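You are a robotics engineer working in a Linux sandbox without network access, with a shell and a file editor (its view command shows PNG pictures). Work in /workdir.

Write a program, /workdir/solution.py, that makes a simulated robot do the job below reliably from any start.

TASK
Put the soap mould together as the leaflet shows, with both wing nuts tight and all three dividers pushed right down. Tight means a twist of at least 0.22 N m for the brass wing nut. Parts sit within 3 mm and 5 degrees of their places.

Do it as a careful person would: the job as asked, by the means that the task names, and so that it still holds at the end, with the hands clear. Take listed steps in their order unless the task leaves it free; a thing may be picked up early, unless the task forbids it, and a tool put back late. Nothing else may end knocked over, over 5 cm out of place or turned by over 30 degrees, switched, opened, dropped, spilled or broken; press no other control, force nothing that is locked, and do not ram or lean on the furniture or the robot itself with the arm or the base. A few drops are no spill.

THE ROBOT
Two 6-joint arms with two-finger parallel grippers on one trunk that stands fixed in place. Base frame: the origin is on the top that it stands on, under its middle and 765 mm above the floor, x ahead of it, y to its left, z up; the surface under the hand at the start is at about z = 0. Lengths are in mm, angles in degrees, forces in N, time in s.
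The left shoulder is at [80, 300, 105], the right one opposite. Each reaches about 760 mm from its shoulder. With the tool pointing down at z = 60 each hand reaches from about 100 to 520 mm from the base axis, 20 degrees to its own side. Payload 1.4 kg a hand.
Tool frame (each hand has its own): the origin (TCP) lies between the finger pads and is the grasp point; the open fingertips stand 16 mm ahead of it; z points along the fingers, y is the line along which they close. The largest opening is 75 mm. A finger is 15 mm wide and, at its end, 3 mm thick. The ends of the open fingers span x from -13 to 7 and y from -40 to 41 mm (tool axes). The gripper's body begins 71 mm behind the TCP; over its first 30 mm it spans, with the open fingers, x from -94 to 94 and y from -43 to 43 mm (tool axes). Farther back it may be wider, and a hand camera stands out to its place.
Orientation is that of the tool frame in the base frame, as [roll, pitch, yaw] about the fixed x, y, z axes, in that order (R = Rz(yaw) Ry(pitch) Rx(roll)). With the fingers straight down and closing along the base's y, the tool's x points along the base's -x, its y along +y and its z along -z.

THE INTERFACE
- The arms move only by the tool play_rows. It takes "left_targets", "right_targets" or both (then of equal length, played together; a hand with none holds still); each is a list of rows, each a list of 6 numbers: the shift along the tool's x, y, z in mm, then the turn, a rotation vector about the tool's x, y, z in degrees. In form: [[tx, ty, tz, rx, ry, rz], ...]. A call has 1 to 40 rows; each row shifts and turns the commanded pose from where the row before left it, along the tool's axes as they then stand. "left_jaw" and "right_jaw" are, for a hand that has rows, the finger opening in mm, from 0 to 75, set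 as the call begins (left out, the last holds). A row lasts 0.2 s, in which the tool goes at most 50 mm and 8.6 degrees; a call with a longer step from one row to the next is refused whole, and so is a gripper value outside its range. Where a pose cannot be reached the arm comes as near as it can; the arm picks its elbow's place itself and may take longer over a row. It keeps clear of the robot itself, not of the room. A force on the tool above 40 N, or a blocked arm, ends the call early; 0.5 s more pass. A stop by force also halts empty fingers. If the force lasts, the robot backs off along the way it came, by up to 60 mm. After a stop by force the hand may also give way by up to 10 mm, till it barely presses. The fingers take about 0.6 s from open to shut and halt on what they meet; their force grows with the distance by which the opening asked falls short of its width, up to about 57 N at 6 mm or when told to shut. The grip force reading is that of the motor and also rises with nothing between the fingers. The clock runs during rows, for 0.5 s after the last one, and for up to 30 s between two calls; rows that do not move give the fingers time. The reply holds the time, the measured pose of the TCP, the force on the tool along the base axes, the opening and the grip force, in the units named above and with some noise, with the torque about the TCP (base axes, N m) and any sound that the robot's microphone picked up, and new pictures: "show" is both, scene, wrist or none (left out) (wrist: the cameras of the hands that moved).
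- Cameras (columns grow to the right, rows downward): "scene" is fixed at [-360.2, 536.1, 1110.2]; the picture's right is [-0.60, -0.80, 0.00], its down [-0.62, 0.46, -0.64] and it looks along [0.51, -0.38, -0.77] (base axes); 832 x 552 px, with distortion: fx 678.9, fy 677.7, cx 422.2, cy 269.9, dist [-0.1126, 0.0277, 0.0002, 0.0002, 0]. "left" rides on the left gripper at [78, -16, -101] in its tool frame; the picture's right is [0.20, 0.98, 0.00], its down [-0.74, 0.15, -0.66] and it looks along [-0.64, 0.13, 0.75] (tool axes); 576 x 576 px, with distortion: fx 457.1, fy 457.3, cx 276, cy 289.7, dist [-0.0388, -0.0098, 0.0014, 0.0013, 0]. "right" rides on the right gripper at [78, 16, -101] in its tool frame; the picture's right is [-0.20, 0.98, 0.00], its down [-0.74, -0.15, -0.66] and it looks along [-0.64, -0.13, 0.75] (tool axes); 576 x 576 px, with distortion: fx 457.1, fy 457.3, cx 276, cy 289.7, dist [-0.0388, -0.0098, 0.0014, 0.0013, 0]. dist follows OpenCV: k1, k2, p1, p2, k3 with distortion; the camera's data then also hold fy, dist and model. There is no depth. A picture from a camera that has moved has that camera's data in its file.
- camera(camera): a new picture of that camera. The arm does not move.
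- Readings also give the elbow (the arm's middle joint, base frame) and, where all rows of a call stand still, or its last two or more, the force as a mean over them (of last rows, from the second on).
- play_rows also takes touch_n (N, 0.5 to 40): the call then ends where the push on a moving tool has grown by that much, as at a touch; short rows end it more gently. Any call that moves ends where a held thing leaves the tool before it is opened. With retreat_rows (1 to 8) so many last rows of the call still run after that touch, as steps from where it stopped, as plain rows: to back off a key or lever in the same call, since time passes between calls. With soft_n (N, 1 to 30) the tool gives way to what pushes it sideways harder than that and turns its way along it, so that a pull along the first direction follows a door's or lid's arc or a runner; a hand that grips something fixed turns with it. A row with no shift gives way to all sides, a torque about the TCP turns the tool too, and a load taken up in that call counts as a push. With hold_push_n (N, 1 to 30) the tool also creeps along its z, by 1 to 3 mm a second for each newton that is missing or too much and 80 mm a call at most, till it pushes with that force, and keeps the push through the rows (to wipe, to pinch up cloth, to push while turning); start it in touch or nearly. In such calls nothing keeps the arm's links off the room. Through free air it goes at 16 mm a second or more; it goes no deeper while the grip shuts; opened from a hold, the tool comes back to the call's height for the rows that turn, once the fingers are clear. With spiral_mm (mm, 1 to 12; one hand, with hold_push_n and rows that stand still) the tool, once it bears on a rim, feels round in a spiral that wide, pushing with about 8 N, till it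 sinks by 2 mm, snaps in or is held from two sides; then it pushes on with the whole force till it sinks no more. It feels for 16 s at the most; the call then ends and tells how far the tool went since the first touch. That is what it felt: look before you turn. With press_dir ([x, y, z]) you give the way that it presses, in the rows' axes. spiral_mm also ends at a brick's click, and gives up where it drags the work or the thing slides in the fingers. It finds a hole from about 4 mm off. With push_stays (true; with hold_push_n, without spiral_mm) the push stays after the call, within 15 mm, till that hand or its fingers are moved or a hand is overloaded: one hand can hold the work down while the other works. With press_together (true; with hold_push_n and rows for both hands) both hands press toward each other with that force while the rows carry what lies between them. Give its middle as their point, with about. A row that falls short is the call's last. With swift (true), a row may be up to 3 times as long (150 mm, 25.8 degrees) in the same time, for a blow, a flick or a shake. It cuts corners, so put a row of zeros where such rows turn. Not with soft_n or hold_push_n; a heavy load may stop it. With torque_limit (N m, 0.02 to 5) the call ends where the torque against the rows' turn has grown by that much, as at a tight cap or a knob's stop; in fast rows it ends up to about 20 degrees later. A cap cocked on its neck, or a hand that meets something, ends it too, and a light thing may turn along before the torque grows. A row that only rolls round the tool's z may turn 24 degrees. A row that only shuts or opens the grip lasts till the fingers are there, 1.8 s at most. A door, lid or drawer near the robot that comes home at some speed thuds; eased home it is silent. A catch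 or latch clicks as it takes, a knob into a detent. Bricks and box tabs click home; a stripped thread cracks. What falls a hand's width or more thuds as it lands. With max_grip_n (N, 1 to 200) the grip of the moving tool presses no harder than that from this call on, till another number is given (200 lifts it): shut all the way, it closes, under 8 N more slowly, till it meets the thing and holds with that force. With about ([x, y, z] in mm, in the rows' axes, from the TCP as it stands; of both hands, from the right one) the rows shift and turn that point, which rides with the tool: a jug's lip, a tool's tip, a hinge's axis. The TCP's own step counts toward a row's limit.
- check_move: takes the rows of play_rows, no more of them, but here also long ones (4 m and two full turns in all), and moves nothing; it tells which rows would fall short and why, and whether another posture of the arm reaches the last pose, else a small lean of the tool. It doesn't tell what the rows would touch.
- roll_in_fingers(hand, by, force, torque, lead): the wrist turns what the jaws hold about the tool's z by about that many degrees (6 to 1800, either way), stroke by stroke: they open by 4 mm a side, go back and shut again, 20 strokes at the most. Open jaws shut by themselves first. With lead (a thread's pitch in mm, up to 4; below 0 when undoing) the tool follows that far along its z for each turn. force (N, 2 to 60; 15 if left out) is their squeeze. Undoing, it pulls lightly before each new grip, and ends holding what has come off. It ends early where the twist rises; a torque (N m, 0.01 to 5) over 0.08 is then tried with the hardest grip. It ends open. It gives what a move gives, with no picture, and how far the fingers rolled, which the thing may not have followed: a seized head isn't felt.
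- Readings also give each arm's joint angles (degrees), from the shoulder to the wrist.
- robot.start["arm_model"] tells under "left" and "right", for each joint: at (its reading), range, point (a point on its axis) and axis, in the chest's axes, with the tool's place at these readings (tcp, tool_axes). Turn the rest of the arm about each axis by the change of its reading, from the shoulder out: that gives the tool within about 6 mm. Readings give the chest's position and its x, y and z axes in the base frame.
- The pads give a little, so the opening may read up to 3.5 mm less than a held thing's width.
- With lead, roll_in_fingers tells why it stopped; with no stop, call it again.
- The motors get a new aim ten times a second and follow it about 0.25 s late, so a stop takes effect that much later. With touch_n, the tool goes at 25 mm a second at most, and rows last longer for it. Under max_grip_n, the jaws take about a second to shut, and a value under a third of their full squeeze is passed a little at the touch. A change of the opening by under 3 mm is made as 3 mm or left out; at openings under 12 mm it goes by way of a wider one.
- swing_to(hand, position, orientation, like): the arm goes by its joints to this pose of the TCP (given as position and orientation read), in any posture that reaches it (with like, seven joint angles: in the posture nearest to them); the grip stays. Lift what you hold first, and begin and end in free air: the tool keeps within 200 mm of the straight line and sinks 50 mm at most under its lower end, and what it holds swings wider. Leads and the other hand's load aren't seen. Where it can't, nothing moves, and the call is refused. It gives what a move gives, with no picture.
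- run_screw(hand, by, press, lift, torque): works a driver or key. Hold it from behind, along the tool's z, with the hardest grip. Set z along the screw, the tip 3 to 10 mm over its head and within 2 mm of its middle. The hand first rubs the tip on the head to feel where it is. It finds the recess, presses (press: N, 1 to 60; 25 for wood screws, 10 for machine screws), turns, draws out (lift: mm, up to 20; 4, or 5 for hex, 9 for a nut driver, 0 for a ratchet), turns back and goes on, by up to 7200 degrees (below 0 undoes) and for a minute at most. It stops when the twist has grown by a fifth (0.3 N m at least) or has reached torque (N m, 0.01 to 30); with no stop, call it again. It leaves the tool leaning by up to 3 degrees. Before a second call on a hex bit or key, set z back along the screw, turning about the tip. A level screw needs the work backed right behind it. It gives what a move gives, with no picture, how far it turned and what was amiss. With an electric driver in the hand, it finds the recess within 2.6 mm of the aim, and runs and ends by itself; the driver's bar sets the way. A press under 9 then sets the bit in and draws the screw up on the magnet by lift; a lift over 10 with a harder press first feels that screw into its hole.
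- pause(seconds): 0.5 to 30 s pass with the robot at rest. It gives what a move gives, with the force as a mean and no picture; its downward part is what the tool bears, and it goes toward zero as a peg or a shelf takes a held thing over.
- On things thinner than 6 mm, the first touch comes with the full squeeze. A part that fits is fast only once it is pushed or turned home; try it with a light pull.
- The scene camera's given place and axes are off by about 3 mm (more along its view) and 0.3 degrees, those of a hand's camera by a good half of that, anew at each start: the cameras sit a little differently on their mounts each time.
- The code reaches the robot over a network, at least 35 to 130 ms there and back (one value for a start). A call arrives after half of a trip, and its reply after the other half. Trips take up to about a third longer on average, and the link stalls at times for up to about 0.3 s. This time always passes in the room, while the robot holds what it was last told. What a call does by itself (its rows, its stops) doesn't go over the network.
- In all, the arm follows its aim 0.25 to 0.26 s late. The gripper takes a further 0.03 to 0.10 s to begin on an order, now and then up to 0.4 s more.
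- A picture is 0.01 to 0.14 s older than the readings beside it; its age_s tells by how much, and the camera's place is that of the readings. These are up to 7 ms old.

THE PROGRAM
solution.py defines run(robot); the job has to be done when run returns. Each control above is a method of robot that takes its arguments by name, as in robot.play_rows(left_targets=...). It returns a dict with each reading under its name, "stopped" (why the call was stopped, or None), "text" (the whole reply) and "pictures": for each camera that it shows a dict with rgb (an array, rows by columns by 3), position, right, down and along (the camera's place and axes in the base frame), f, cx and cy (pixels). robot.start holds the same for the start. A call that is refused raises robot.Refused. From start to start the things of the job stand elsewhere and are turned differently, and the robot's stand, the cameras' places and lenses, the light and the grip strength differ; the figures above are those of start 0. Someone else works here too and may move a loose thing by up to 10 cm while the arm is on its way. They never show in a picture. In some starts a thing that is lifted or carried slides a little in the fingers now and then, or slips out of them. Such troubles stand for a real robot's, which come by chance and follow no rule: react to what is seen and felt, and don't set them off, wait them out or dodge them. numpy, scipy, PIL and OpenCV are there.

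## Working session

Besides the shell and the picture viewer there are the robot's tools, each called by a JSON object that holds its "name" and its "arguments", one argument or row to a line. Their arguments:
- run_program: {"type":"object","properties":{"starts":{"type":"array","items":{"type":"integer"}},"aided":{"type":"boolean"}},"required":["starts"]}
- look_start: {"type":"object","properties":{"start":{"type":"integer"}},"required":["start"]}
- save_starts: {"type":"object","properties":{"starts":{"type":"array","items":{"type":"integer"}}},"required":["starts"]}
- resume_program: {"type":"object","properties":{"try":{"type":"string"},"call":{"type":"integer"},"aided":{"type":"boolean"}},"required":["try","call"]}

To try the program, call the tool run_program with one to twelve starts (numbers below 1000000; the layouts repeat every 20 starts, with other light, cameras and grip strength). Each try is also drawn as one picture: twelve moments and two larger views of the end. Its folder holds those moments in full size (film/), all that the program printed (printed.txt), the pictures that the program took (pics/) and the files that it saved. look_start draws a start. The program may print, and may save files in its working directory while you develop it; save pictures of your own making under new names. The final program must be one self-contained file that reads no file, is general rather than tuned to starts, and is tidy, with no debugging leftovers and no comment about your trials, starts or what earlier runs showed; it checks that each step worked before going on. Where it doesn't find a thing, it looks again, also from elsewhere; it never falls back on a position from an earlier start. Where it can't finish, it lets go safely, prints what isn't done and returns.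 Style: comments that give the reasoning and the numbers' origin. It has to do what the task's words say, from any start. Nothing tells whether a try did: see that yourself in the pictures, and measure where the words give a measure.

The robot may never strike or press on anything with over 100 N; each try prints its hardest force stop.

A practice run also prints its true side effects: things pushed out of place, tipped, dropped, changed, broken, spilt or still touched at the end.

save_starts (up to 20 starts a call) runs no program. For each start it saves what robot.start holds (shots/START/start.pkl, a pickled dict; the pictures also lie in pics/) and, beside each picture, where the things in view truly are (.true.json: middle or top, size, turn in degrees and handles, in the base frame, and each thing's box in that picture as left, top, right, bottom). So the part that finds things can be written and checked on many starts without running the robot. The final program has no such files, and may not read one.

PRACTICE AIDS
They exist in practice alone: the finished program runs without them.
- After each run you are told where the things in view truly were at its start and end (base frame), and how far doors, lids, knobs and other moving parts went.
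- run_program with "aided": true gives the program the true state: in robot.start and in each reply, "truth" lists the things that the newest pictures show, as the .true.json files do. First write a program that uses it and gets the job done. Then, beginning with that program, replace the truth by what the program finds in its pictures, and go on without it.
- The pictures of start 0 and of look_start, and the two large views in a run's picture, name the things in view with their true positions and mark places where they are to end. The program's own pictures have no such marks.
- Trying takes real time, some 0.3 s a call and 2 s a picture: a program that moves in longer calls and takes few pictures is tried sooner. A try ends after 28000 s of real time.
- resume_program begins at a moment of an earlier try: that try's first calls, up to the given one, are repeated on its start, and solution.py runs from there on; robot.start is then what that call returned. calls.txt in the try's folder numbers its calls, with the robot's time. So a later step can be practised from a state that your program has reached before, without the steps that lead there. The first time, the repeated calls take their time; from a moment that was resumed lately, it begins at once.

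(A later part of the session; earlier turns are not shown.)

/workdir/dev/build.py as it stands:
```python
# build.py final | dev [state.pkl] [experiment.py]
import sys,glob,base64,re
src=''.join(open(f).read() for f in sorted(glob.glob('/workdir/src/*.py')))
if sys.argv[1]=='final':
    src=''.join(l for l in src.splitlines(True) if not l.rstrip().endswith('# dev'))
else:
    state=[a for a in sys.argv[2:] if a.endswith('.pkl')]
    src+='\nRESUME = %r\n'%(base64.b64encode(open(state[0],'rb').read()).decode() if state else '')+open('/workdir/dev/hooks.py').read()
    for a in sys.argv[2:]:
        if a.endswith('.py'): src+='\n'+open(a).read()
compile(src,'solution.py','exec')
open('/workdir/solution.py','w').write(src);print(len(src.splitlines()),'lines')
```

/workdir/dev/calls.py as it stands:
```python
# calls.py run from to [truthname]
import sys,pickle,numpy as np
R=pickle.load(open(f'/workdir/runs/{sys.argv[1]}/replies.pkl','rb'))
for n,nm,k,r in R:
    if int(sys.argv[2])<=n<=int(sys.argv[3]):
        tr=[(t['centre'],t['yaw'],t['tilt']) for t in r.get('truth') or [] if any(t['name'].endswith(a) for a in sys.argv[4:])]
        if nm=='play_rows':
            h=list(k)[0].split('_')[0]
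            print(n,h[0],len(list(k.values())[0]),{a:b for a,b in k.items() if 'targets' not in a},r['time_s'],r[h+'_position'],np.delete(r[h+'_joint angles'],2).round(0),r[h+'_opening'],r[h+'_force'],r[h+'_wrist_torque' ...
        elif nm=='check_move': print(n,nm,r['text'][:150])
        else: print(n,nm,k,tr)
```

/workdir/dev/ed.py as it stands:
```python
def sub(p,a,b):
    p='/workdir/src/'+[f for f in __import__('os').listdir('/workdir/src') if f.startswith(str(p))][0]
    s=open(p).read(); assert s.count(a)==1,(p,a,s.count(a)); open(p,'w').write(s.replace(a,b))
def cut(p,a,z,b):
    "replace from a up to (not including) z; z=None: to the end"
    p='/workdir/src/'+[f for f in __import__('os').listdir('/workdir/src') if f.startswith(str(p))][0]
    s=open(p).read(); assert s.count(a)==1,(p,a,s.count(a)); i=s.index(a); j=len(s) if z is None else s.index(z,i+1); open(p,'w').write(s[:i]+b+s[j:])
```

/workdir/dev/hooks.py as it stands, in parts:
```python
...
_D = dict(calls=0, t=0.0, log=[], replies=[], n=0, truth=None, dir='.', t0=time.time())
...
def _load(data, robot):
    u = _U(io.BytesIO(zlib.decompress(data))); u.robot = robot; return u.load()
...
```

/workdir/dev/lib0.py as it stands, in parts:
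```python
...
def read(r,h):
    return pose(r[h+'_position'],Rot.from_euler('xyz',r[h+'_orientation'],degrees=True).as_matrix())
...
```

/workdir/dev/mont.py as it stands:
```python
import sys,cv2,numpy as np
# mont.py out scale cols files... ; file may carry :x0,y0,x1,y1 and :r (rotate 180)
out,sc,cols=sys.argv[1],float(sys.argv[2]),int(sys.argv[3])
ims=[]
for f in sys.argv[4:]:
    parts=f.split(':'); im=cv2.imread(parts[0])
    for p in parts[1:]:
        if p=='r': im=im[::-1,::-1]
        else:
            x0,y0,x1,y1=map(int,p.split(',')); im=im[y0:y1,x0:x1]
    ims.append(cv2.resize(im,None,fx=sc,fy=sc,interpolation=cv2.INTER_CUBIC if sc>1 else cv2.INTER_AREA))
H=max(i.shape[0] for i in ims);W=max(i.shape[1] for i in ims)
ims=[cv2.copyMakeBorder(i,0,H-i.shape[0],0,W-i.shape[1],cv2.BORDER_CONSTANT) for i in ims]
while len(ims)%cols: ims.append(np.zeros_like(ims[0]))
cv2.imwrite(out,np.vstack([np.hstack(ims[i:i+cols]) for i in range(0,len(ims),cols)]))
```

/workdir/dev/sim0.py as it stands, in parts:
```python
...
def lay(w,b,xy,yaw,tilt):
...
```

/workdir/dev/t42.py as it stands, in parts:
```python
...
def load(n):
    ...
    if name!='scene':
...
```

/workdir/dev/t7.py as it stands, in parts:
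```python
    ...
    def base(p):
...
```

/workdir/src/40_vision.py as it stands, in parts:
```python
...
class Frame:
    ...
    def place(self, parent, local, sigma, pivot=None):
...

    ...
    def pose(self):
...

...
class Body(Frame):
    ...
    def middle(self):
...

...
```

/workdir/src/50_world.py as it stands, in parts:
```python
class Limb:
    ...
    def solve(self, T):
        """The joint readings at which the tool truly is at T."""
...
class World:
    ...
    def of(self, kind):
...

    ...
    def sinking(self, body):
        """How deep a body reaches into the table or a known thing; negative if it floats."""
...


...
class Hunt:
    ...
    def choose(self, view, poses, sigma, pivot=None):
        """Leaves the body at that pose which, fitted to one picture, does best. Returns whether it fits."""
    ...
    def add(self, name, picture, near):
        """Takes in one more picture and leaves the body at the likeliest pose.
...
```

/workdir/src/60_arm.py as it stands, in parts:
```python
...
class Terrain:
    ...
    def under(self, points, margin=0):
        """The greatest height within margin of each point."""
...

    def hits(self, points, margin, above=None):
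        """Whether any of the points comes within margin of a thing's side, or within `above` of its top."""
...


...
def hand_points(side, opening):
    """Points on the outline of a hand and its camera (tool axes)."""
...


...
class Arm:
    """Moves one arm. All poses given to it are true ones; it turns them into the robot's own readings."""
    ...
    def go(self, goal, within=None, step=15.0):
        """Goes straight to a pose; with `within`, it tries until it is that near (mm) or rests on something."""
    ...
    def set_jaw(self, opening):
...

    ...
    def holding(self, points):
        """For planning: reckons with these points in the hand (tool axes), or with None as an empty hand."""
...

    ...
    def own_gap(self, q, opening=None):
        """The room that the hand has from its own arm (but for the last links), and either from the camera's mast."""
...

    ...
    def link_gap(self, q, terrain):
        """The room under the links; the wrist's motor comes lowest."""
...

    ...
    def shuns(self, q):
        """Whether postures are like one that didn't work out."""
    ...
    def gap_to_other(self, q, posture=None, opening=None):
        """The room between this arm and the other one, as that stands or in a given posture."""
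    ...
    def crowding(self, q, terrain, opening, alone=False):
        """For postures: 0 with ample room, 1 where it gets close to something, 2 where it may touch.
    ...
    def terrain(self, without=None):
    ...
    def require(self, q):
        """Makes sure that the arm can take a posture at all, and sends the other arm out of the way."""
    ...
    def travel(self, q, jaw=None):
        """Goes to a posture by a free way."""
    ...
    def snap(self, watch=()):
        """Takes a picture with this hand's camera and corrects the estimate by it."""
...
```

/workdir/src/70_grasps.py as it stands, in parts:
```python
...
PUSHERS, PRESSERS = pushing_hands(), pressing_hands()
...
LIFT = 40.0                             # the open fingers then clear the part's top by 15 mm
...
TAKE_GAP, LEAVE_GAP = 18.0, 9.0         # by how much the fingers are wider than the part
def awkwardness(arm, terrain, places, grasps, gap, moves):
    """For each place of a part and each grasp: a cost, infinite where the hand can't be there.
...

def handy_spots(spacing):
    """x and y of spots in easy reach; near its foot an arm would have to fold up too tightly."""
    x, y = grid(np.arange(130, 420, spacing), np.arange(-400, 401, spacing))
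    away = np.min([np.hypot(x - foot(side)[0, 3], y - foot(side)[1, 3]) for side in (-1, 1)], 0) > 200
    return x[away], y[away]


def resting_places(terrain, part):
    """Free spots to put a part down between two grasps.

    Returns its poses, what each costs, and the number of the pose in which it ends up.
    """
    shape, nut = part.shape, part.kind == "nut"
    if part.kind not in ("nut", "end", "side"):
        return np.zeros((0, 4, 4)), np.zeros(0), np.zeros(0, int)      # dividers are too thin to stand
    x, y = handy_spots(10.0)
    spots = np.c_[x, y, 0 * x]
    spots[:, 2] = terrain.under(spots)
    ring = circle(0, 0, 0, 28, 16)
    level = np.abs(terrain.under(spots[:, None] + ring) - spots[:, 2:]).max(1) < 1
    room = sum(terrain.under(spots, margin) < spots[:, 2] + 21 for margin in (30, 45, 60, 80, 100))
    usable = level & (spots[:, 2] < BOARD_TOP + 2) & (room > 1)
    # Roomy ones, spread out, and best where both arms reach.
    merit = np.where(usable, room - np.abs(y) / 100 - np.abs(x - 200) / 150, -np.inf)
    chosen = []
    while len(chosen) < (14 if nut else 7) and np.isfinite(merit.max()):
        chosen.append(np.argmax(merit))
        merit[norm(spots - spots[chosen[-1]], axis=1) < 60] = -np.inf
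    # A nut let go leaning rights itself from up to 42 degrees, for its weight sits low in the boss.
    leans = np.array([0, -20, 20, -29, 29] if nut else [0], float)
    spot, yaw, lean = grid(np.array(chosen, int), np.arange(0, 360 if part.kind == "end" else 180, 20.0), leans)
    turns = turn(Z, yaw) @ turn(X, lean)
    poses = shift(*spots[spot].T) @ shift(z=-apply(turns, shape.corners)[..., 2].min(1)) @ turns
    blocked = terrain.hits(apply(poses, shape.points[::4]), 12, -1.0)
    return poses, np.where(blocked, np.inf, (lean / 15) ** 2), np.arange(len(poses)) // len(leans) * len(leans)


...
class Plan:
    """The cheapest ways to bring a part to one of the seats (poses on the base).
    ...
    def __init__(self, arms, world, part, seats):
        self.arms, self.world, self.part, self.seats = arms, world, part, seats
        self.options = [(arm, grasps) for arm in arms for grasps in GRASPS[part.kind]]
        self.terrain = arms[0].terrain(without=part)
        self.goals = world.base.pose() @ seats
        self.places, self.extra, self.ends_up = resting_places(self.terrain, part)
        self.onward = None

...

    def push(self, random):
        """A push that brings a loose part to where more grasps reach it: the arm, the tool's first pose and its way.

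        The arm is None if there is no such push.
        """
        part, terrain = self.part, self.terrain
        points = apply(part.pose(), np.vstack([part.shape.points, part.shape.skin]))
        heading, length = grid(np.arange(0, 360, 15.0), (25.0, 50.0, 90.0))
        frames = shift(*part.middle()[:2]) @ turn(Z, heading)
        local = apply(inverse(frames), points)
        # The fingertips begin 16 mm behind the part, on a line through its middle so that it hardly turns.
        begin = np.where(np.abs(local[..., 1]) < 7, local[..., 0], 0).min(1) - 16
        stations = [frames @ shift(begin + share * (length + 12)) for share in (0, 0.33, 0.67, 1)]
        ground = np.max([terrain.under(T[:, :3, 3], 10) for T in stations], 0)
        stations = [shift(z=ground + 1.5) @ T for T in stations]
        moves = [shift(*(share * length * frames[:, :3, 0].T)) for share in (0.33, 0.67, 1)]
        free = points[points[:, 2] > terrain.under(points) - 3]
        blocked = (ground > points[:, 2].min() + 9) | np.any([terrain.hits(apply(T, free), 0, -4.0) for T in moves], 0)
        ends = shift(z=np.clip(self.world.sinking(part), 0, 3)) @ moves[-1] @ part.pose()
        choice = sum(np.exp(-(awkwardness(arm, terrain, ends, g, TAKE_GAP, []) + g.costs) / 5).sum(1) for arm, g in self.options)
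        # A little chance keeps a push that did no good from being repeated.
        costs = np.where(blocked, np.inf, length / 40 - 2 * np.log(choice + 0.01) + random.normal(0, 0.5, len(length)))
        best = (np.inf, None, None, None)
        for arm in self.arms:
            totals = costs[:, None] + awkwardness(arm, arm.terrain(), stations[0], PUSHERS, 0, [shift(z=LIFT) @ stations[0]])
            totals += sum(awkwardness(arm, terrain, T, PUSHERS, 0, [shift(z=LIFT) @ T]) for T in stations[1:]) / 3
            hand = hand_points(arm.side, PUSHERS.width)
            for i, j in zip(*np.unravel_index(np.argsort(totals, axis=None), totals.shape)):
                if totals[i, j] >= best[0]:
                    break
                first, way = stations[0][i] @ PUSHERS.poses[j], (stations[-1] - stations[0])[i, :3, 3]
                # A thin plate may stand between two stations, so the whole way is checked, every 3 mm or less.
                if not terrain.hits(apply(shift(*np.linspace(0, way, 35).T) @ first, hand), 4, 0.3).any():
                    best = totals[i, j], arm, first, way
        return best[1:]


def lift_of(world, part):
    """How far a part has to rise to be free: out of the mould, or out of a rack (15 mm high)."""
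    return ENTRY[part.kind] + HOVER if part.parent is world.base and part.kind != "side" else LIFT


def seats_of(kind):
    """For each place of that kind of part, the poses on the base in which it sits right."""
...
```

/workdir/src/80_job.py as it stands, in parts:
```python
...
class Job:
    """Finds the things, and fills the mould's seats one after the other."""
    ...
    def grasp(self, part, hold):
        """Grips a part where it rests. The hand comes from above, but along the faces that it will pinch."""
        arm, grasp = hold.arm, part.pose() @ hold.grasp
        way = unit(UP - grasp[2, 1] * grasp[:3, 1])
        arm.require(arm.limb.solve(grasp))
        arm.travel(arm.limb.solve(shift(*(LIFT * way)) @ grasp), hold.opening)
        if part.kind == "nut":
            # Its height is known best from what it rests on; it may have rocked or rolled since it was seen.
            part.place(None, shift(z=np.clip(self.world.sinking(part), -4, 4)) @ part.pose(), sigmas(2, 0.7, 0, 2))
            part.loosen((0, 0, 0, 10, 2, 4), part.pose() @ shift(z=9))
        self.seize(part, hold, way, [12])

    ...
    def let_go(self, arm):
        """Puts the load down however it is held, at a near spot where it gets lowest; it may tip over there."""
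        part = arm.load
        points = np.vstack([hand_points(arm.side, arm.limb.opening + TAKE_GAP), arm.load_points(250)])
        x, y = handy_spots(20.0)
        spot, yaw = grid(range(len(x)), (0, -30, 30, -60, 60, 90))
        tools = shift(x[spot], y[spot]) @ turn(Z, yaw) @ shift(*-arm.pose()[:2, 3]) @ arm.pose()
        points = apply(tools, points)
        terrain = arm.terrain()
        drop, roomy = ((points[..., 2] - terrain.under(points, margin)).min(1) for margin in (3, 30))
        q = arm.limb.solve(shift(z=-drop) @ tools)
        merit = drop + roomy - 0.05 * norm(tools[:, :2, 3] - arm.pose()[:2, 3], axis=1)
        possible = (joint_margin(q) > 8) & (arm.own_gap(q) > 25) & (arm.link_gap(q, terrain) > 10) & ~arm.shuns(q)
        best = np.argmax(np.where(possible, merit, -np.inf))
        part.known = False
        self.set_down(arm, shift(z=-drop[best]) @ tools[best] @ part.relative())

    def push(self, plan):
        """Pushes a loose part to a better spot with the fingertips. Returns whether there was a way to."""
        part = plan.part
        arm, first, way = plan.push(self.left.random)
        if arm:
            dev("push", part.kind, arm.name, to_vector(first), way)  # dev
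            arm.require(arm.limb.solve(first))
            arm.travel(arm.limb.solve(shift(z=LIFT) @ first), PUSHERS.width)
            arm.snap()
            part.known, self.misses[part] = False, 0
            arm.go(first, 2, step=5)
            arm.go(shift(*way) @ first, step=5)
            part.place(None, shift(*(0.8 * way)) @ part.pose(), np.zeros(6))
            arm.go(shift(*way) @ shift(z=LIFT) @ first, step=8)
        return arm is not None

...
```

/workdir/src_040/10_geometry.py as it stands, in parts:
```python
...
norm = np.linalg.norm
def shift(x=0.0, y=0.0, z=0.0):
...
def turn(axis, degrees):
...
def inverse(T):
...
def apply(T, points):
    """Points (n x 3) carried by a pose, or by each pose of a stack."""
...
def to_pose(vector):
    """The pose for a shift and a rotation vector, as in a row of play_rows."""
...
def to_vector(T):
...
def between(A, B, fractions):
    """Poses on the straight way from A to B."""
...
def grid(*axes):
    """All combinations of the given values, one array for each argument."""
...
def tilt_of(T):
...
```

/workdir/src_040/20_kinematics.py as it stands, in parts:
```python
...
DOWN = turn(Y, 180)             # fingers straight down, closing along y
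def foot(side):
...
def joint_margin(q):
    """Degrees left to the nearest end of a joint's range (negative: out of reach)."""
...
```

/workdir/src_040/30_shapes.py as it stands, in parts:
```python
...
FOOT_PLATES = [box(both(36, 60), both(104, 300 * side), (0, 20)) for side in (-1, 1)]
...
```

View /workdir/runs/041_start41/film.png

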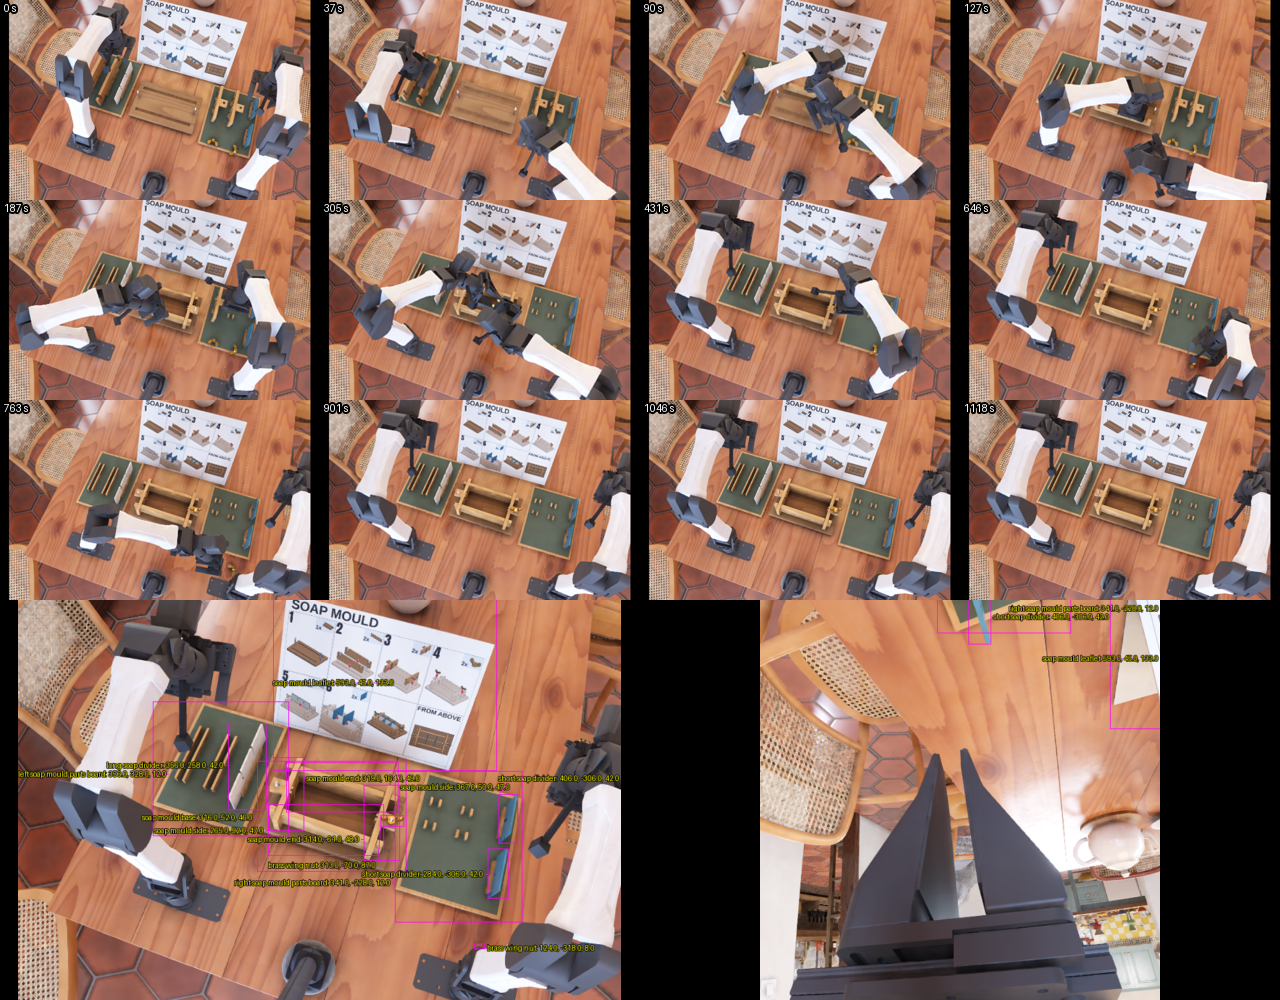

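```bash
cd /workdir && cat > dev/t51.py <<'EOF'
import os; os.environ.setdefault('OPENBLAS_NUM_THREADS','1')
exec(open('/workdir/dev/env.py').read())
RESUME=''
exec(open('/workdir/dev/hooks.py').read()); _D['dir']='/tmp'
job,_,extra=_load(open('/workdir/runs/041_start41/state_375_nut.pkl','rb').read(),None)
w=job.world
plan,carry=job.choose('nut',1); print(carry.cost); part=plan.part; terrain=plan.terrain
print(part.middle(), part.pose().round(2))
here = shift(z=np.clip(w.sinking(part), 0, 3)) @ part.pose()
for arm,g in plan.options:
    T=here@g.poses; op=min(g.width+TAKE_GAP,75); P=apply(T,hand_points(arm.side,op))
    lean=tilt_of(T@DOWN)<60; low=P[...,2].min(1)>0.3; hit=terrain.hits(P,2,0.3)
    q=arm.limb.solve(T); m=np.minimum(joint_margin(q),joint_margin(arm.limb.solve(shift(z=40)@T)))
    ok=lean&low&~hit
    print(arm.name,g.width,len(T),'lean',lean.sum(),'free',ok.sum(),'reach',(ok&(m>2.5)).sum())
    for k in np.flatnonzero(ok&(m>-8))[:8]:
        with arm.holding(None): print('     ',q[k].round(),'m %.1f own %.0f link %.0f'%(m[k],arm.own_gap(q[k],op),arm.link_gap(q[k],terrain)), arm.shuns(q[k]))
R=pickle.load(open('/workdir/runs/041_start41/replies.pkl','rb'))
for n,name,kw,r in R:
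    if n in (376,377,378,379,465,466): print(n,name,r['text'][:330])
R=pickle.load(open('/workdir/runs/041_start61/replies.pkl','rb'))
for n,name,kw,r in R:
    if n in (338,339): print(n,name,r['text'][:400])
EOF
python3 dev/t51.py; python3 dev/calls.py 041_start41 486 499 | cut -c1-220
```

```text
inf
[ 220.33 -264.45   16.87] [[  -0.95    0.2     0.23  217.78]
 [   0.22   -0.03    0.97 -275.4 ]
 [   0.2     0.98   -0.02   17.04]
 [   0.      0.      0.      1.  ]]
left 45.4 384 lean 144 free 0 reach 0
left 17.6 28 lean 0 free 0 reach 0
left 17.6 28 lean 0 free 0 reach 0
left 12.0 84 lean 42 free 19 reach 0
right 45.4 384 lean 144 free 0 reach 0
right 17.6 28 lean 0 free 0 reach 0
right 17.6 28 lean 0 free 0 reach 0
right 12.0 84 lean 42 free 19 reach 3
      [-18. -37. 153.  45.  65.   4.] m 21.6 own -26 link 132 False
      [-18. -24. 147.  49.  64.  -0.] m 28.2 own -24 link 82 False
      [ 14. -31. 147.  48.  98.  22.] m 28.3 own -6 link 101 False
376 check_move every row is in reach
377 check_move every row is in reach
378 check_move every row is in reach
379 check_move every row is in reach
465 check_move right hand would fall short: row 4, 5, 6, 7, 8, 9, 10, 11, 12 (row 4: the arm would meet the robot's body; short by 3.0 mm and 10.0 degrees; another posture of the arm reaches the last pose)
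466 check_move right hand would fall short: row 4, 5, 6, 7, 8, 9, 10, 11 (row 4: the arm would meet the robot's body; short by 1.0 mm and 4.0 degrees; another posture of the arm reaches the last pose)
338 check_move right hand would fall short: row 10, 11, 12 (row 10: the arm would meet the robot's body; short by 10.0 mm and 2.0 degrees; no clear posture reaches the last pose from here)
339 check_move right hand would fall short: row 11, 12 (row 11: the arm would meet the robot's body; short by 25.0 mm and 5.0 degrees; no clear posture reaches the last pose from here)
486 camera {'camera': 'left'} []
487 check_move every row is in reach
488 check_move every row is in reach
489 check_move every row is in reach
490 l 28 {} 690.7 [382.1, 327.2, 231.1] [-5.  2. 79. 74. 90.  0.] 75.1 [0.9, -0.2, 1.6] -0.02  []
491 check_move every row is in reach
492 check_move every row is in reach
493 check_move every row is in reach
494 r 19 {} 695.4 [188.5, -253.6, 58.7] [ 31.   6. 124.  79.  88. -49.] 10.5 [1.2, -1.0, 1.8] -0.02  []
495 camera {'camera': 'right'} []
496 r 9 {} 698.1 [181.9, -254.0, 20.2] [ 32.  10. 130.  69.  87. -48.] 10.5 [-0.3, -0.1, 0.7] 0.07  []
497 r 1 {} 698.9 [181.9, -253.9, 19.2] [ 32.  10. 130.  69.  87. -48.] 10.5 [-0.2, -0.4, 1.4] 0.06  []
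498 r 8 {} 701.4 [180.4, -255.9, 19.0] [ 32.   3. 134.  66.  88. -48.] 10.5 [1.1, 2.7, 3.9] 0.01 stopped in row 7 (right hand): the force on the tool passed its limit  []
499 r 3 {} 702.7 [178.8, -256.5, 40.7] [ 32.   1. 131.  72.  88. -48.] 10.5 [1.2, 0.3, -2.7] 0.06  []
```

```bash
cd /workdir && cat > dev/t52.py <<'EOF'
import os; os.environ.setdefault('OPENBLAS_NUM_THREADS','1')
exec(open('/workdir/dev/env.py').read())
RESUME=''
exec(open('/workdir/dev/hooks.py').read()); _D['dir']='/tmp'
job,_,extra=_load(open('/workdir/runs/041_start41/state_375_nut.pkl','rb').read(),None)
w=job.world
plan,carry=job.choose('nut',1); part=plan.part; terrain=plan.terrain
arm=job.right
first=to_pose(np.array([217.4,-293.4,26.9,122.0,122.0,10.7])); q=arm.limb.solve(shift(z=LIFT)@first)
for op in (66,10): print('prepush',q.round(),op,arm.own_gap(q,op),arm.own_gap(arm.limb.solve(first),op),arm.crowding(q,arm.terrain(),op),arm.terrain().hits(apply(shift(z=LIFT)@first,hand_points(-1,op)),5))
for arm in job.arms:
  for h in (60,75,90,105,120,135):
    fr=shift(*part.middle()[:2])@turn(Z,h); S=shift(z=9.5)@fr@shift(-28)
    T=S@PUSHERS.poses; P=apply(T,hand_points(arm.side,10)); free=~terrain.hits(P,2,.3); free2=~arm.terrain().hits(P,2,.3)
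    q=arm.limb.solve(T); m=np.minimum(joint_margin(q),joint_margin(arm.limb.solve(shift(z=40)@T)))
    with arm.holding(None): og=arm.own_gap(np.nan_to_num(q),10); gt=arm.gap_to_other(np.nan_to_num(q),Arm.PARKED,10)-17
    ok=free2&(m>2.5)
    print(arm.name,h,'reach',(m>2.5).sum(),'free',(free&(m>2.5)).sum(),ok.sum(),'gaps',np.sort(np.minimum(og,gt)[ok])[::-1][:8].round())
EOF
python3 dev/t52.py
```

```text
prepush [-16. -34. 142.  63.  87.  70.] 66 2.742386162548115 3.9071608865570084 2 True
prepush [-16. -34. 142.  63.  87.  70.] 10 30.716652310449717 29.78645999558509 1 False
left 60 reach 11 free 10 1 gaps [-32.]
left 75 reach 11 free 11 1 gaps [-37.]
left 90 reach 14 free 14 1 gaps [-54.]
left 105 reach 10 free 9 0 gaps []
left 120 reach 10 free 10 0 gaps []
left 135 reach 16 free 16 0 gaps []
right 60 reach 124 free 85 38 gaps [39. 37. 34. 32. 29. 29. 24. 21.]
right 75 reach 125 free 76 34 gaps [42. 38. 35. 33. 32. 30. 30. 30.]
right 90 reach 123 free 69 28 gaps [37. 37. 37. 35. 33. 31. 30. 28.]
right 105 reach 121 free 55 14 gaps [43. 30. 28. 24. 18. 16.  9. -8.]
right 120 reach 123 free 50 7 gaps [ 31.  29.  16.  -1.  -8. -16. -34.]
right 135 reach 118 free 45 3 gaps [31. 28.  5.]
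```

```bash
cd /workdir && cat > dev/t53.py <<'EOF'
import os; os.environ.setdefault('OPENBLAS_NUM_THREADS','1')
exec(open('/workdir/dev/env.py').read())
RESUME=''
exec(open('/workdir/dev/hooks.py').read()); _D['dir']='/tmp'
R=pickle.load(open('/workdir/runs/041_start41/replies.pkl','rb'))
for n,name,kw,r in R:
    if n in (498,): print(n,r['text'][:900])
for st,f,way in ((498,[187.7,-258.5,20.8,92.6,-120.7,-5.0],[-32,-18.5,0]),(598,[167.6,-332.6,20.8,-76.3,-132.2,9.9],[-18.5,32,0])):
    job,_,extra=_load(open(f'/workdir/runs/041_start41/state_{st}_nut_stuck.pkl','rb').read(),None)
    arm=job.right; T=to_pose(np.array(f)); print(T[:3,:3].round(2)); terrain=arm.terrain()
    for s in np.linspace(0,1,5):
        P=shift(*(s*np.array(way)))@T; q=arm.limb.solve(P); pts=apply(P,hand_points(-1,10))
        print(s,q.round(),'own %.0f link %.0f'%(arm.own_gap(q,10),arm.link_gap(q,terrain)),[bool(terrain.hits(pts,m,0.3)) for m in (0,4,8,14,20)])
for n,name,kw,r in R:
    if n in (495,510,519,534,595,613) and r.get('truth'): print(n,[(x['name'][:9],x['centre'],x['yaw']) for x in r['truth'] if 'right' in x['name'] or ('nut' in x['name'] and x['centre'][2]<40)])
EOF
python3 dev/t53.py; ls runs/041_start41/o049[0-9]*; python3 dev/mont.py v/a.png 0.8 2 runs/041_start41/o0495_right.jpg runs/041_start41/o059[3-7]_right.jpg
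```

```text
498 time_s: 701.4
left_position: [382.2, 327.0, 231.0]
left_orientation: [-179.9, 25.1, -175.2]
left_force: [1.0, -0.8, 0.5]
left_wrist_torque: [-0.04, -0.01, 0.02]
left_opening: 75.1
left_grip_force: 0.1
left_joint angles: [-4.8, 1.9, 0.0, 78.9, 74.1, 90.0, 0.0]
left_elbow: [89.0, 302.0, 369.1]
right_position: [180.4, -255.9, 19.0]
right_orientation: [161.1, -13.3, -97.9]
right_force: [1.1, 2.7, 3.9]
right_wrist_torque: [0.06, -0.15, 0.01]
right_opening: 10.5
right_grip_force: 0.1
right_joint angles: [32.0, 3.4, 0.0, 133.7, 65.8, 87.7, -48.4]
right_elbow: [89.9, -281.1, 368.8]
right joints allow a turn about the tool's z of: [180.0, -70.0]
chest position: [-0.1, -0.1, 105.1]
chest axes: [[1.0, 0.0, 0.0], [0.0, 1.0, 0.0], [0.0, 0.0, 1.0]]
stops so far: 1, the hardest at 43 N
stopped in row 7 (right hand): the force on the tool passed its limit at 43 N (the readings are from after the stop); 
[[-0.19 -0.89 -0.41]
 [-0.92  0.3  -0.23]
 [ 0.33  0.33 -0.88]]
0.0 [ 31.  10. 130.  69.  87. -49.] own 32 link 71 [False, False, True, True, True]
0.25 [ 32.   8. 132.  69.  87. -48.] own 33 link 71 [False, False, False, False, True]
0.5 [ 32.   6. 134.  68.  87. -48.] own 33 link 71 [False, False, False, False, False]
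0.75 [ 32.   4. 136.  68.  87. -48.] own 27 link 71 [False, False, False, False, False]
1.0 [ 32.   3. 138.  68.  87. -48.] own 21 link 71 [False, False, False, False, True]
[[-0.42  0.79 -0.45]
 [ 0.84  0.52  0.12]
 [ 0.33 -0.33 -0.88]]
0.0 [-24.   6. 134.  68.  94.  32.] own 33 link 79 [False, False, False, True, True]
0.25 [-23.   5. 136.  68.  93.  34.] own 28 link 79 [False, False, False, True, True]
0.5 [-21.   4. 137.  68.  93.  35.] own 22 link 79 [False, False, False, True, True]
0.75 [-20.   2. 139.  68.  92.  36.] own 16 link 79 [False, False, False, True, True]
1.0 [-18.   1. 140.  68.  91.  38.] own 11 link 79 [False, False, False, True, True]
495 [('brass win', [145.0, -277.0, 8.0], -137.0), ('right soa', [342.0, -227.0, 12.0], -90.0)]
510 [('brass win', [145.0, -277.0, 8.0], -137.0), ('right soa', [342.0, -227.0, 12.0], -90.0)]
519 [('brass win', [145.0, -277.0, 8.0], -137.0), ('right soa', [342.0, -227.0, 12.0], -90.0)]
534 [('brass win', [145.0, -277.0, 8.0], -137.0), ('right soa', [342.0, -227.0, 12.0], -90.0)]
595 [('brass win', [141.0, -308.0, 8.0], -149.0), ('right soa', [341.0, -228.0, 12.0], -90.0)]
613 [('brass win', [141.0, -308.0, 8.0], -149.0), ('right soa', [341.0, -228.0, 12.0], -90.0)]
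runs/041_start41/o0495_right.jpg
```

View /workdir/v/a.png

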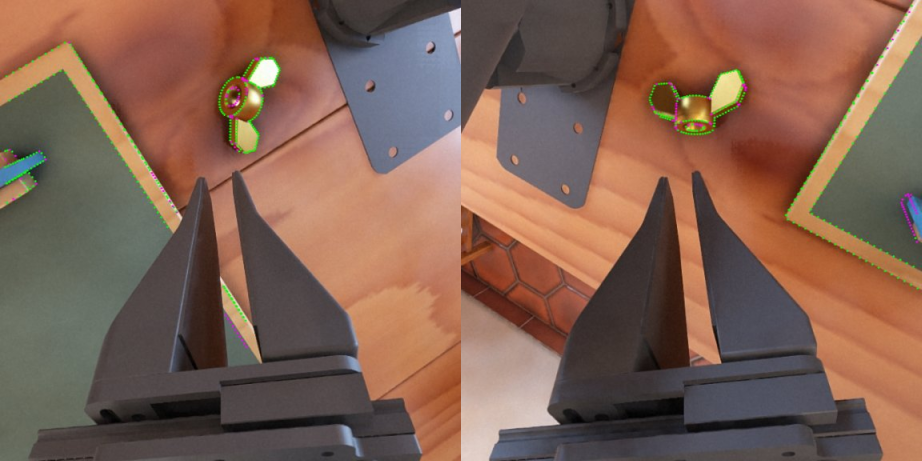

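```bash
cd /workdir && cat > /tmp/e3.py <<'EOF'
exec(open('dev/ed.py').read())
cut(70,'def handy_spots(spacing):','def resting_places','''def inland(world, points):
    """How far points lie within what is surely table: the stretch between the boards and the arms' feet."""
    corners = np.vstack([apply(b.pose(), b.shape.corners) for b in (world.left_board, world.right_board)] + FOOT_PLATES)
    edges = ConvexHull(corners[:, :2]).equations
    return -(points[..., :2] @ edges[:, :2].T + edges[:, 2]).max(-1)


def cramped(points):
    """By how much points are nearer than 200 mm to an arm's foot, where the arm has to fold up too tightly."""
    return np.max([200 - norm(points[..., :2] - foot(side)[:2, 3], axis=-1) for side in (-1, 1)], 0).clip(0)


def handy_spots(world, spacing):
    """x and y of spots on the table in easy reach."""
    spots = np.transpose(grid(np.arange(130, 420, spacing), np.arange(-400, 401, spacing)))
    return spots[(cramped(spots) == 0) & (inland(world, spots) > 10)].T


''')
sub(70,'def resting_places(terrain, part):','def resting_places(world, terrain, part):')
sub(70,'x, y = handy_spots(10.0)','x, y = handy_spots(world, 10.0)')
sub(70,'resting_places(self.terrain, part)','resting_places(world, self.terrain, part)')
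sub(80,'x, y = handy_spots(20.0)','x, y = handy_spots(self.world, 20.0)')
cut(70,'    def push(self, random):','def lift_of','''    def push(self, random):
        """A push that brings a loose part to where more grasps reach it: the arm, the tool's first pose and its way.

        The arm is None if there is no such push.
        """
        part, terrain, world = self.part, self.terrain, self.world
        points = apply(part.pose(), np.vstack([part.shape.points, part.shape.skin]))
        heading, length, behind = grid(np.arange(0, 360, 15.0), (25.0, 50.0, 90.0), (14.0, 28.0))
        frames = shift(*part.middle()[:2]) @ turn(Z, heading)
        local, forward = apply(inverse(frames), points), frames[:, :3, 0]
        # The fingertips go along a line through the part's middle, so that it hardly turns.
        begin = np.where(np.abs(local[..., 1]) < 7, local[..., 0], 0).min(1) - behind
        stations = [frames @ shift(begin + share * (length + behind - 4)) for share in (0, 0.33, 0.67, 1)]
        ground = np.max([terrain.under(T[:, :3, 3], 10) for T in stations], 0)
        stations = [shift(z=ground + np.clip(0.3 * (points[:, 2].max() - ground), 1.5, 4)) @ T for T in stations]
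        moves = [shift(*(share * length * forward.T)) for share in (0.33, 0.67, 1)]
        free = points[points[:, 2] > terrain.under(points) - 3]
        blocked = (ground > points[:, 2].min() + 9) | np.any([terrain.hits(apply(T, free), 0, -4.0) for T in moves], 0)
        # It may go neither toward the table's edge, nor so near a foot that no hand could get behind it again.
        here, there = part.middle(), part.middle() + length[:, None] * forward
        blocked |= (inland(world, there) < min(inland(world, here), 0)) | (cramped(there) > max(cramped(here), 80))
        ends = shift(z=np.clip(world.sinking(part), 0, 3)) @ moves[-1] @ part.pose()
        choice = sum(np.exp(-(awkwardness(arm, terrain, ends, g, TAKE_GAP, []) + g.costs) / 5).sum(1) for arm, g in self.options)
        # A little chance keeps a push that did no good from being repeated.
        costs = (length + behind) / 40 + cramped(there) / 8 - 2 * np.log(choice + 0.01) + random.normal(0, 0.5, len(length))
        stations, forward, costs = [T[~blocked] for T in stations], forward[~blocked], costs[~blocked]
        # Fingers that point the way they go would wedge if they touched the ground.
        costs = costs[:, None] + 12 * (forward @ PUSHERS.poses[:, :3, 2].T).clip(0)
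        best = (np.inf, None, None, None)
        for arm in self.arms:
            totals = costs + awkwardness(arm, arm.terrain(), stations[0], PUSHERS, 0, [shift(z=LIFT) @ stations[0]])
            totals += sum(awkwardness(arm, terrain, T, PUSHERS, 0, [shift(z=LIFT) @ T]) for T in stations[1:]) / 3
            hand = hand_points(arm.side, PUSHERS.width)
            for i, j in zip(*np.unravel_index(np.argsort(totals, axis=None), totals.shape)):
                if totals[i, j] >= best[0]:
                    break
                first, way = stations[0][i] @ PUSHERS.poses[j], (stations[-1] - stations[0])[i, :3, 3]
                # A thin plate may stand between two stations, so the whole way is checked, every 3 mm or less.
                if not terrain.hits(apply(shift(*np.linspace(0, way, 40).T) @ first, hand), 4, 0.3).any():
                    best = totals[i, j], arm, first, way
        return best[1:]


''')
cut(80,'            arm.require(arm.limb.solve(first))','        return arm is not None','''            arm.set_jaw(PUSHERS.width)
            arm.require(arm.limb.solve(first))
            arm.travel(arm.limb.solve(shift(z=LIFT) @ first))
            arm.snap()
            part.known, self.misses[part] = False, 0
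            arm.go(first, 2, step=5)
            # In stretches of some 25 mm, so that the height is put right between them.
            count = int(norm(way) / 30) + 1
            for pose in between(first, shift(*way) @ first, np.arange(1, count + 1) / count):
                arm.go(pose, step=5)
                part.place(None, shift(*(0.7 * way / count)) @ part.pose(), np.zeros(6))
            arm.go(shift(z=LIFT) @ arm.pose(), step=8)
''')
sub(80,'''        arm.require(arm.limb.solve(grasp))
        arm.travel(arm.limb.solve(shift(*(LIFT * way)) @ grasp), hold.opening)
''','''        arm.set_jaw(hold.opening)
        arm.require(arm.limb.solve(grasp))
        arm.travel(arm.limb.solve(shift(*(LIFT * way)) @ grasp))
''')
EOF
python3 /tmp/e3.py; cat > dev/t54.py <<'EOF'
import os; os.environ.setdefault('OPENBLAS_NUM_THREADS','1')
exec(open('/workdir/dev/sim0.py').read())
RESUME=''
exec(open('/workdir/dev/hooks.py').read()); _D['dir']='/tmp'
job,_,extra=_load(open('/workdir/runs/041_start41/state_375_nut.pkl','rb').read(),None)
w=job.world; part=[p for p in w.of('nut') if p.seat is None][0]; r=np.random.default_rng(int(sys.argv[1]))
for a in job.arms: a.refused=a.refused[:0]; a.barred=a.barred[:0]
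if sys.argv[1]=='0':
  for k in range(2):
    plan,carry=job.choose('nut',1); t=time.time(); arm,first,way=plan.push(job.left.random); print(arm.name,to_vector(first),way,first[:3,2],arm.own_gap(arm.limb.solve(first),10),time.time()-t)
for x in map(int,sys.argv[2].split(',')):
    o=[]
    for y in range(-390,-149,40):
        lay(w,part,(x,y),r.uniform(0,360),117)
        if part.middle()[2]>25: o.append('-'.ljust(14)); continue
        plan=Plan(job.arms,w,part,seats_of('nut')[1]); here=part.pose()[None]
        take=min((awkwardness(arm,plan.terrain,here,g,TAKE_GAP,[shift(z=40)@here])[0]+g.costs).min() for arm,g in plan.options)
        if take<24: o.append(('G%.0f'%take).ljust(14)); continue
        arm,first,way=plan.push(job.left.random)
        o.append((('g' if np.isfinite(take) else '')+('X' if not arm else '%s(%.0f,%.0f)'%(arm.name[0].upper(),*way[:2]))).ljust(14))
    print(x,''.join(o),flush=True)
EOF
python3 dev/t54.py 0 120,160,200 > /tmp/a & python3 dev/t54.py 1 140,180,220,260,300 > /tmp/b; wait; cat /tmp/a /tmp/b | sort -n
```

```text
right [ 217.38 -232.36   29.4  -122.05  122.05  -10.68] [  -0. -114.    0.] [ 0.17  0.   -0.98] 32.727187118539476 3.7378122806549072
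right [ 217.38 -232.36   29.4  -122.05  122.05  -10.68] [  -0. -114.    0.] [ 0.17  0.   -0.98] 32.727187118539476 3.843921184539795
120 X             X             X             X             X             G10           G4            
140 G9            R(42,42)      R(-9,-34)     R(13,-47)     G13           G7            G4            
160 G12           G9            R(-30,-110)   R(52,-52)     G18           G6            G5            
180 G6            R(97,-26)     R(0,-74)      G17           G12           G10           G4            
200 G7            G10           G16           G9            G8            G9            G5            
220 G5            G3            G12           G6            G4            G4            G4            
260 G4            G6            -             G4            G4            G4            G5            
300 G4            G4            -             G12           G4            G4            G4            
```

```bash
cd /workdir && python3 - <<'EOF'
import glob,re,numpy as np
seen=set()
for f in sorted(glob.glob('runs/*/log.txt')):
    for l in open(f):
        if ' MOVED ' in l:
            m=re.findall(r'\[([^\]]*)\]',l); a,b=[np.array(eval(x)) for x in m[:2]]
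            st=f.split('start')[1].split('/')[0]
            if np.linalg.norm(a-b)>20 and a[2]<50 and abs(a[2]-b[2])<10 and int(l.split()[0])<330:
                key=(st,l.split('[')[0].split()[-1],tuple(np.round(b/10)))
                if key not in seen: seen.add(key); print(f[5:-8],l.split()[0],key[1],a,b)
EOF
```

```text
018_start8 42 nut [ 224. -187.   17.] [ 275. -197.   16.]
022_start3 38 nut [ 209. -283.   17.] [ 213. -222.   17.]
026_start12 7 nut [ 186. -137.    9.] [ 200. -196.   17.]
029_start10 36 nut [ 275. -175.   17.] [ 267. -247.   16.]
036_start23 80 side [304. 302.  38.] [324. 326.  38.]
036_start29 40 nut [ 164. -201.   17.] [ 197. -142.   16.]
036_start32 7 nut [ 186. -137.    9.] [ 200. -196.   17.]
036_start32 182 side [338. 316.  25.] [312. 316.  24.]
036_start32 225 divider [378. 273.  42.] [398. 271.  42.]
036_start33 113 side [368. 121.  18.] [371.  94.  17.]
036_start34 62 side [379. 373.  38.] [387. 443.  38.]
036_start36 29 nut [ 224. -175.   17.] [ 192. -213.   16.]
040_start50 7 nut [ 206. -144.    9.] [ 275. -175.   17.]
040_start54 7 nut [ 214. -107.   20.] [ 203. -202.   17.]
041_start66 7 nut [ 151. -113.   16.] [ 203. -198.   17.]
041_start75 161 panel [ 336. -176. -305.] [ 416. -184. -305.]
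041_start75 175 panel [ 336. -176. -305.] [ 176. -162. -305.]
```

```bash
cd /workdir && python3 - <<'EOF'
exec(open('dev/ed.py').read())
sub(70,'''        # A little chance keeps a push that did no good from being repeated.
        costs = (length + behind) / 40 + cramped(there) / 8 - 2 * np.log(choice + 0.01) + random.normal(0, 0.5, len(length))
''','''        costs = (length + behind) / 40 + (cramped(there) + (80 - inland(world, there)).clip(0)) / 8 - 2 * np.log(choice + 0.01)
        costs += random.normal(0, 0.5, len(costs))      # keeps a push that did no good from being repeated
''')
EOF
python3 dev/t54.py 0 160,180; awk '$1>=100 && $1<=160' runs/041_start71/log.txt | grep -E "hover|down\?|gauge|TROUBLE|seated|gripped" | cut -c1-150; awk '$1>=529 && $1<=536' runs/041_start69/log.txt | grep -v " see " | cut -c1-150;  awk '$1>=482 && $1<=489' runs/041_start73/log.txt | grep -v " see " | cut -c1-150; awk '$1>=495 && $1<=514' runs/041_start74/log.txt | grep -v " see " | cut -c1-150
```

```text
right [ 217.38 -305.38   29.4  -122.05  122.05  -10.68] [  0. 114.   0.] [ 0.17  0.   -0.98] 29.661447267702385 3.8449485301971436
right [ 217.38 -305.38   29.4  -122.05  122.05  -10.68] [  0. 114.   0.] [ 0.17  0.   -0.98] 29.661447267702385 3.5831689834594727
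160 G16           G11           R(0,114)      R(30,110)     G17           G8            G4            
180 G11           R(97,-26)     R(0,114)      G19           G15           G7            G10           
101 109s hover [0.1 -1.0 15.2 -0.1 -1.0 0.2] in hand [-1.7 -0.1 44.5 0.0 179.4 0.4]
101 109s CHECKPOINT hover real 351s
106 114s   down? [-0.8 0.4 3.8 0.9 0.0 0.3] 3.86 -0.13
110 119s   down? [-2.3 0.6 4.3 0.5 0.0 0.1] 4.38 -0.31
115 124s   down? [-2.0 1.4 4.5 0.7 -0.0 0.3] 4.51 -0.14
120 130s   down? [-1.2 -0.1 4.7 0.7 -0.1 0.0] 4.80 -0.24
125 136s   down? [-0.8 -0.4 4.4 0.4 0.1 0.0] 4.57 0.01
131 143s   down? [-0.6 0.9 4.6 0.3 -0.0 0.0] 4.58 -0.07
136 148s   down? [-0.7 0.0 4.7 0.4 -0.1 0.1] 4.76 -0.04
142 155s   down? [-0.4 0.2 4.6 0.2 -0.1 0.2] 4.77 -0.11
148 161s   down? [-0.5 -1.2 5.4 0.3 -0.3 -0.2] 5.91 -0.61
148 161s TROUBLE the side doesn't go in
529 818s   twist 160.59 0.24 16.40 [3.6 -1.7 11.4] -2.05
530 819s   twist 153.09 0.23 16.40 [3.0 -0.9 11.4] -2.22
531 820s   twist 144.84 0.17 16.40 [0.8 -0.7 10.2] -2.15
532 822s   twist 132.84 0.30 16.40 [3.2 -0.5 14.4] -2.29
533 824s   twist 128.84 0.37 16.60 [3.8 -0.3 15.4] -2.34
534 825s   twist 124.84 0.30 16.60 [0.1 1.1 10.7] -2.15
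535 826s   twist 120.84 0.32 16.60 [3.4 -0.2 11.6] -2.12
536 827s STOPPED stopped in row 1 (left hand): the force on the tool passed its limit at 40 N (the readings are from after the stop); the commanded po
536 827s TROUBLE the left arm was stopped: stopped in row 1 (left hand): the force on the tool passed its limit at 40 N (the readings are from after t
536 827s CHECKPOINT nut_stuck real 2583s
482 748s STOPPED stopped in row 3 (left hand): the torque grew by the amount asked; the commanded pose is now the measured one
482 748s   stroke 2.87 0.11 -0.00 44.30 [1.0 0.2 2.4] -0.15
486 754s   twist 227.61 0.28 16.30 [-2.7 1.3 5.6] -2.41
487 755s   twist 223.11 0.26 16.30 [-2.7 1.7 7.2] -2.32
488 756s   twist 217.11 0.26 16.30 [-1.8 2.0 9.1] -2.02
489 758s STOPPED stopped in row 3 (left hand): the force on the tool passed its limit at 40 N (the readings are from after the stop); the commanded po
489 758s TROUBLE the left arm was stopped: stopped in row 3 (left hand): the force on the tool passed its limit at 40 N (the readings are from after t
489 758s CHECKPOINT nut_stuck real 2336s
501 808s   gauge True [6.6 0.3 -22.1 0.2 -6.0 -0.2]
506 815s hover [3.5 0.5 49.2 0.5 -4.8 -0.1] in hand [-9.0 -0.2 71.8 -0.3 172.4 0.2]
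506 815s CHECKPOINT hover real 2526s
507 816s    move 47.00 [-2.8 -0.2 49.4 -0.1 0.7 0.1] [-2.0 5.3 6.5] [0.0 0.0 0.0 0.0 0.0 0.0]
508 816s   down? [3.4 0.2 48.5 -0.1 -5.1 0.2] 56.75 -5.85
509 819s    move 65.00 [7.3 4.7 59.4 0.7 -1.8 0.1] [-3.1 5.4 -4.9] [0.0 0.0 0.0 0.0 0.0 0.0]
510 821s    move 55.50 [4.5 1.0 54.4 0.1 -1.2 0.1] [2.6 -2.7 9.6] [0.0 0.0 0.0 0.0 0.0 0.0]
511 822s    move 47.00 [-1.6 1.3 47.7 0.3 0.3 0.0] [3.2 -1.7 10.1] [-2.6 -0.4 0.0 -0.1 0.6 -0.1]
512 822s   down? [7.8 1.5 46.6 0.4 -6.8 0.0] 57.58 -7.11
512 822s TROUBLE the left arm can't reach there
512 822s CHECKPOINT long_stuck real 2554s
512 822s held 0.54 True False [2.0 -0.0 74.7 0.1 -159.4 -0.1] [288.1 107.4 20.2 0.2 -0.2 85.1]
```

```bash
cd /workdir && cat > dev/x42.py <<'EOF'
# forces one push of each nut before it is picked
_choose = Job.choose; _PUSHED = []
def _forced(self, kind, number):
    plan, carry = _choose(self, kind, number)
    if kind == 'nut' and plan.part not in _PUSHED and abs(self.world.base.middle()[0] - 318) + abs(self.world.base.middle()[1] - 53) > 9:
        _PUSHED.append(plan.part); self.misses[plan.part] = 4
    return plan, carry
Job.choose = _forced
EOF
OPENBLAS_NUM_THREADS=1 timeout 550 python3 dev/fake.py 1,18 2>&1 | tail -12 | cut -c1-200; python3 dev/build.py dev dev/x42.py
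```

```text
273 tight 0.02 (np.float64(93.99999999999987), np.float64(0.1875)) [318.  54.   0.   0.   0.  90.]
367 tight 0.02 (np.float64(24.000000000000014), np.float64(0.22222222222221433)) [318.  54.   0.   0.   0.  90.]
The mould is together.
1 calls 531 open []  Lsi12 Lsi12 Ren30 Ren30 Rnu45 Lnu45 Llo4 Rsh4 Rsh4 12s
294 tight 0.02 (np.float64(103.9999999999998), np.float64(0.5)) [305.  80.   0.   0.   0.  83.]
429 tight 0.02 (np.float64(39.0), np.float64(0.1354166666666572)) [305.  80.   0.   0.   0.  83.]
The mould is together.
18 calls 595 open []  Lsi12 Lsi12 Ren30 Ren30 Len30 Lnu45 Rnu45 Lnu45 Llo4 Rsh4 Rsh4 24s
2952 lines
```

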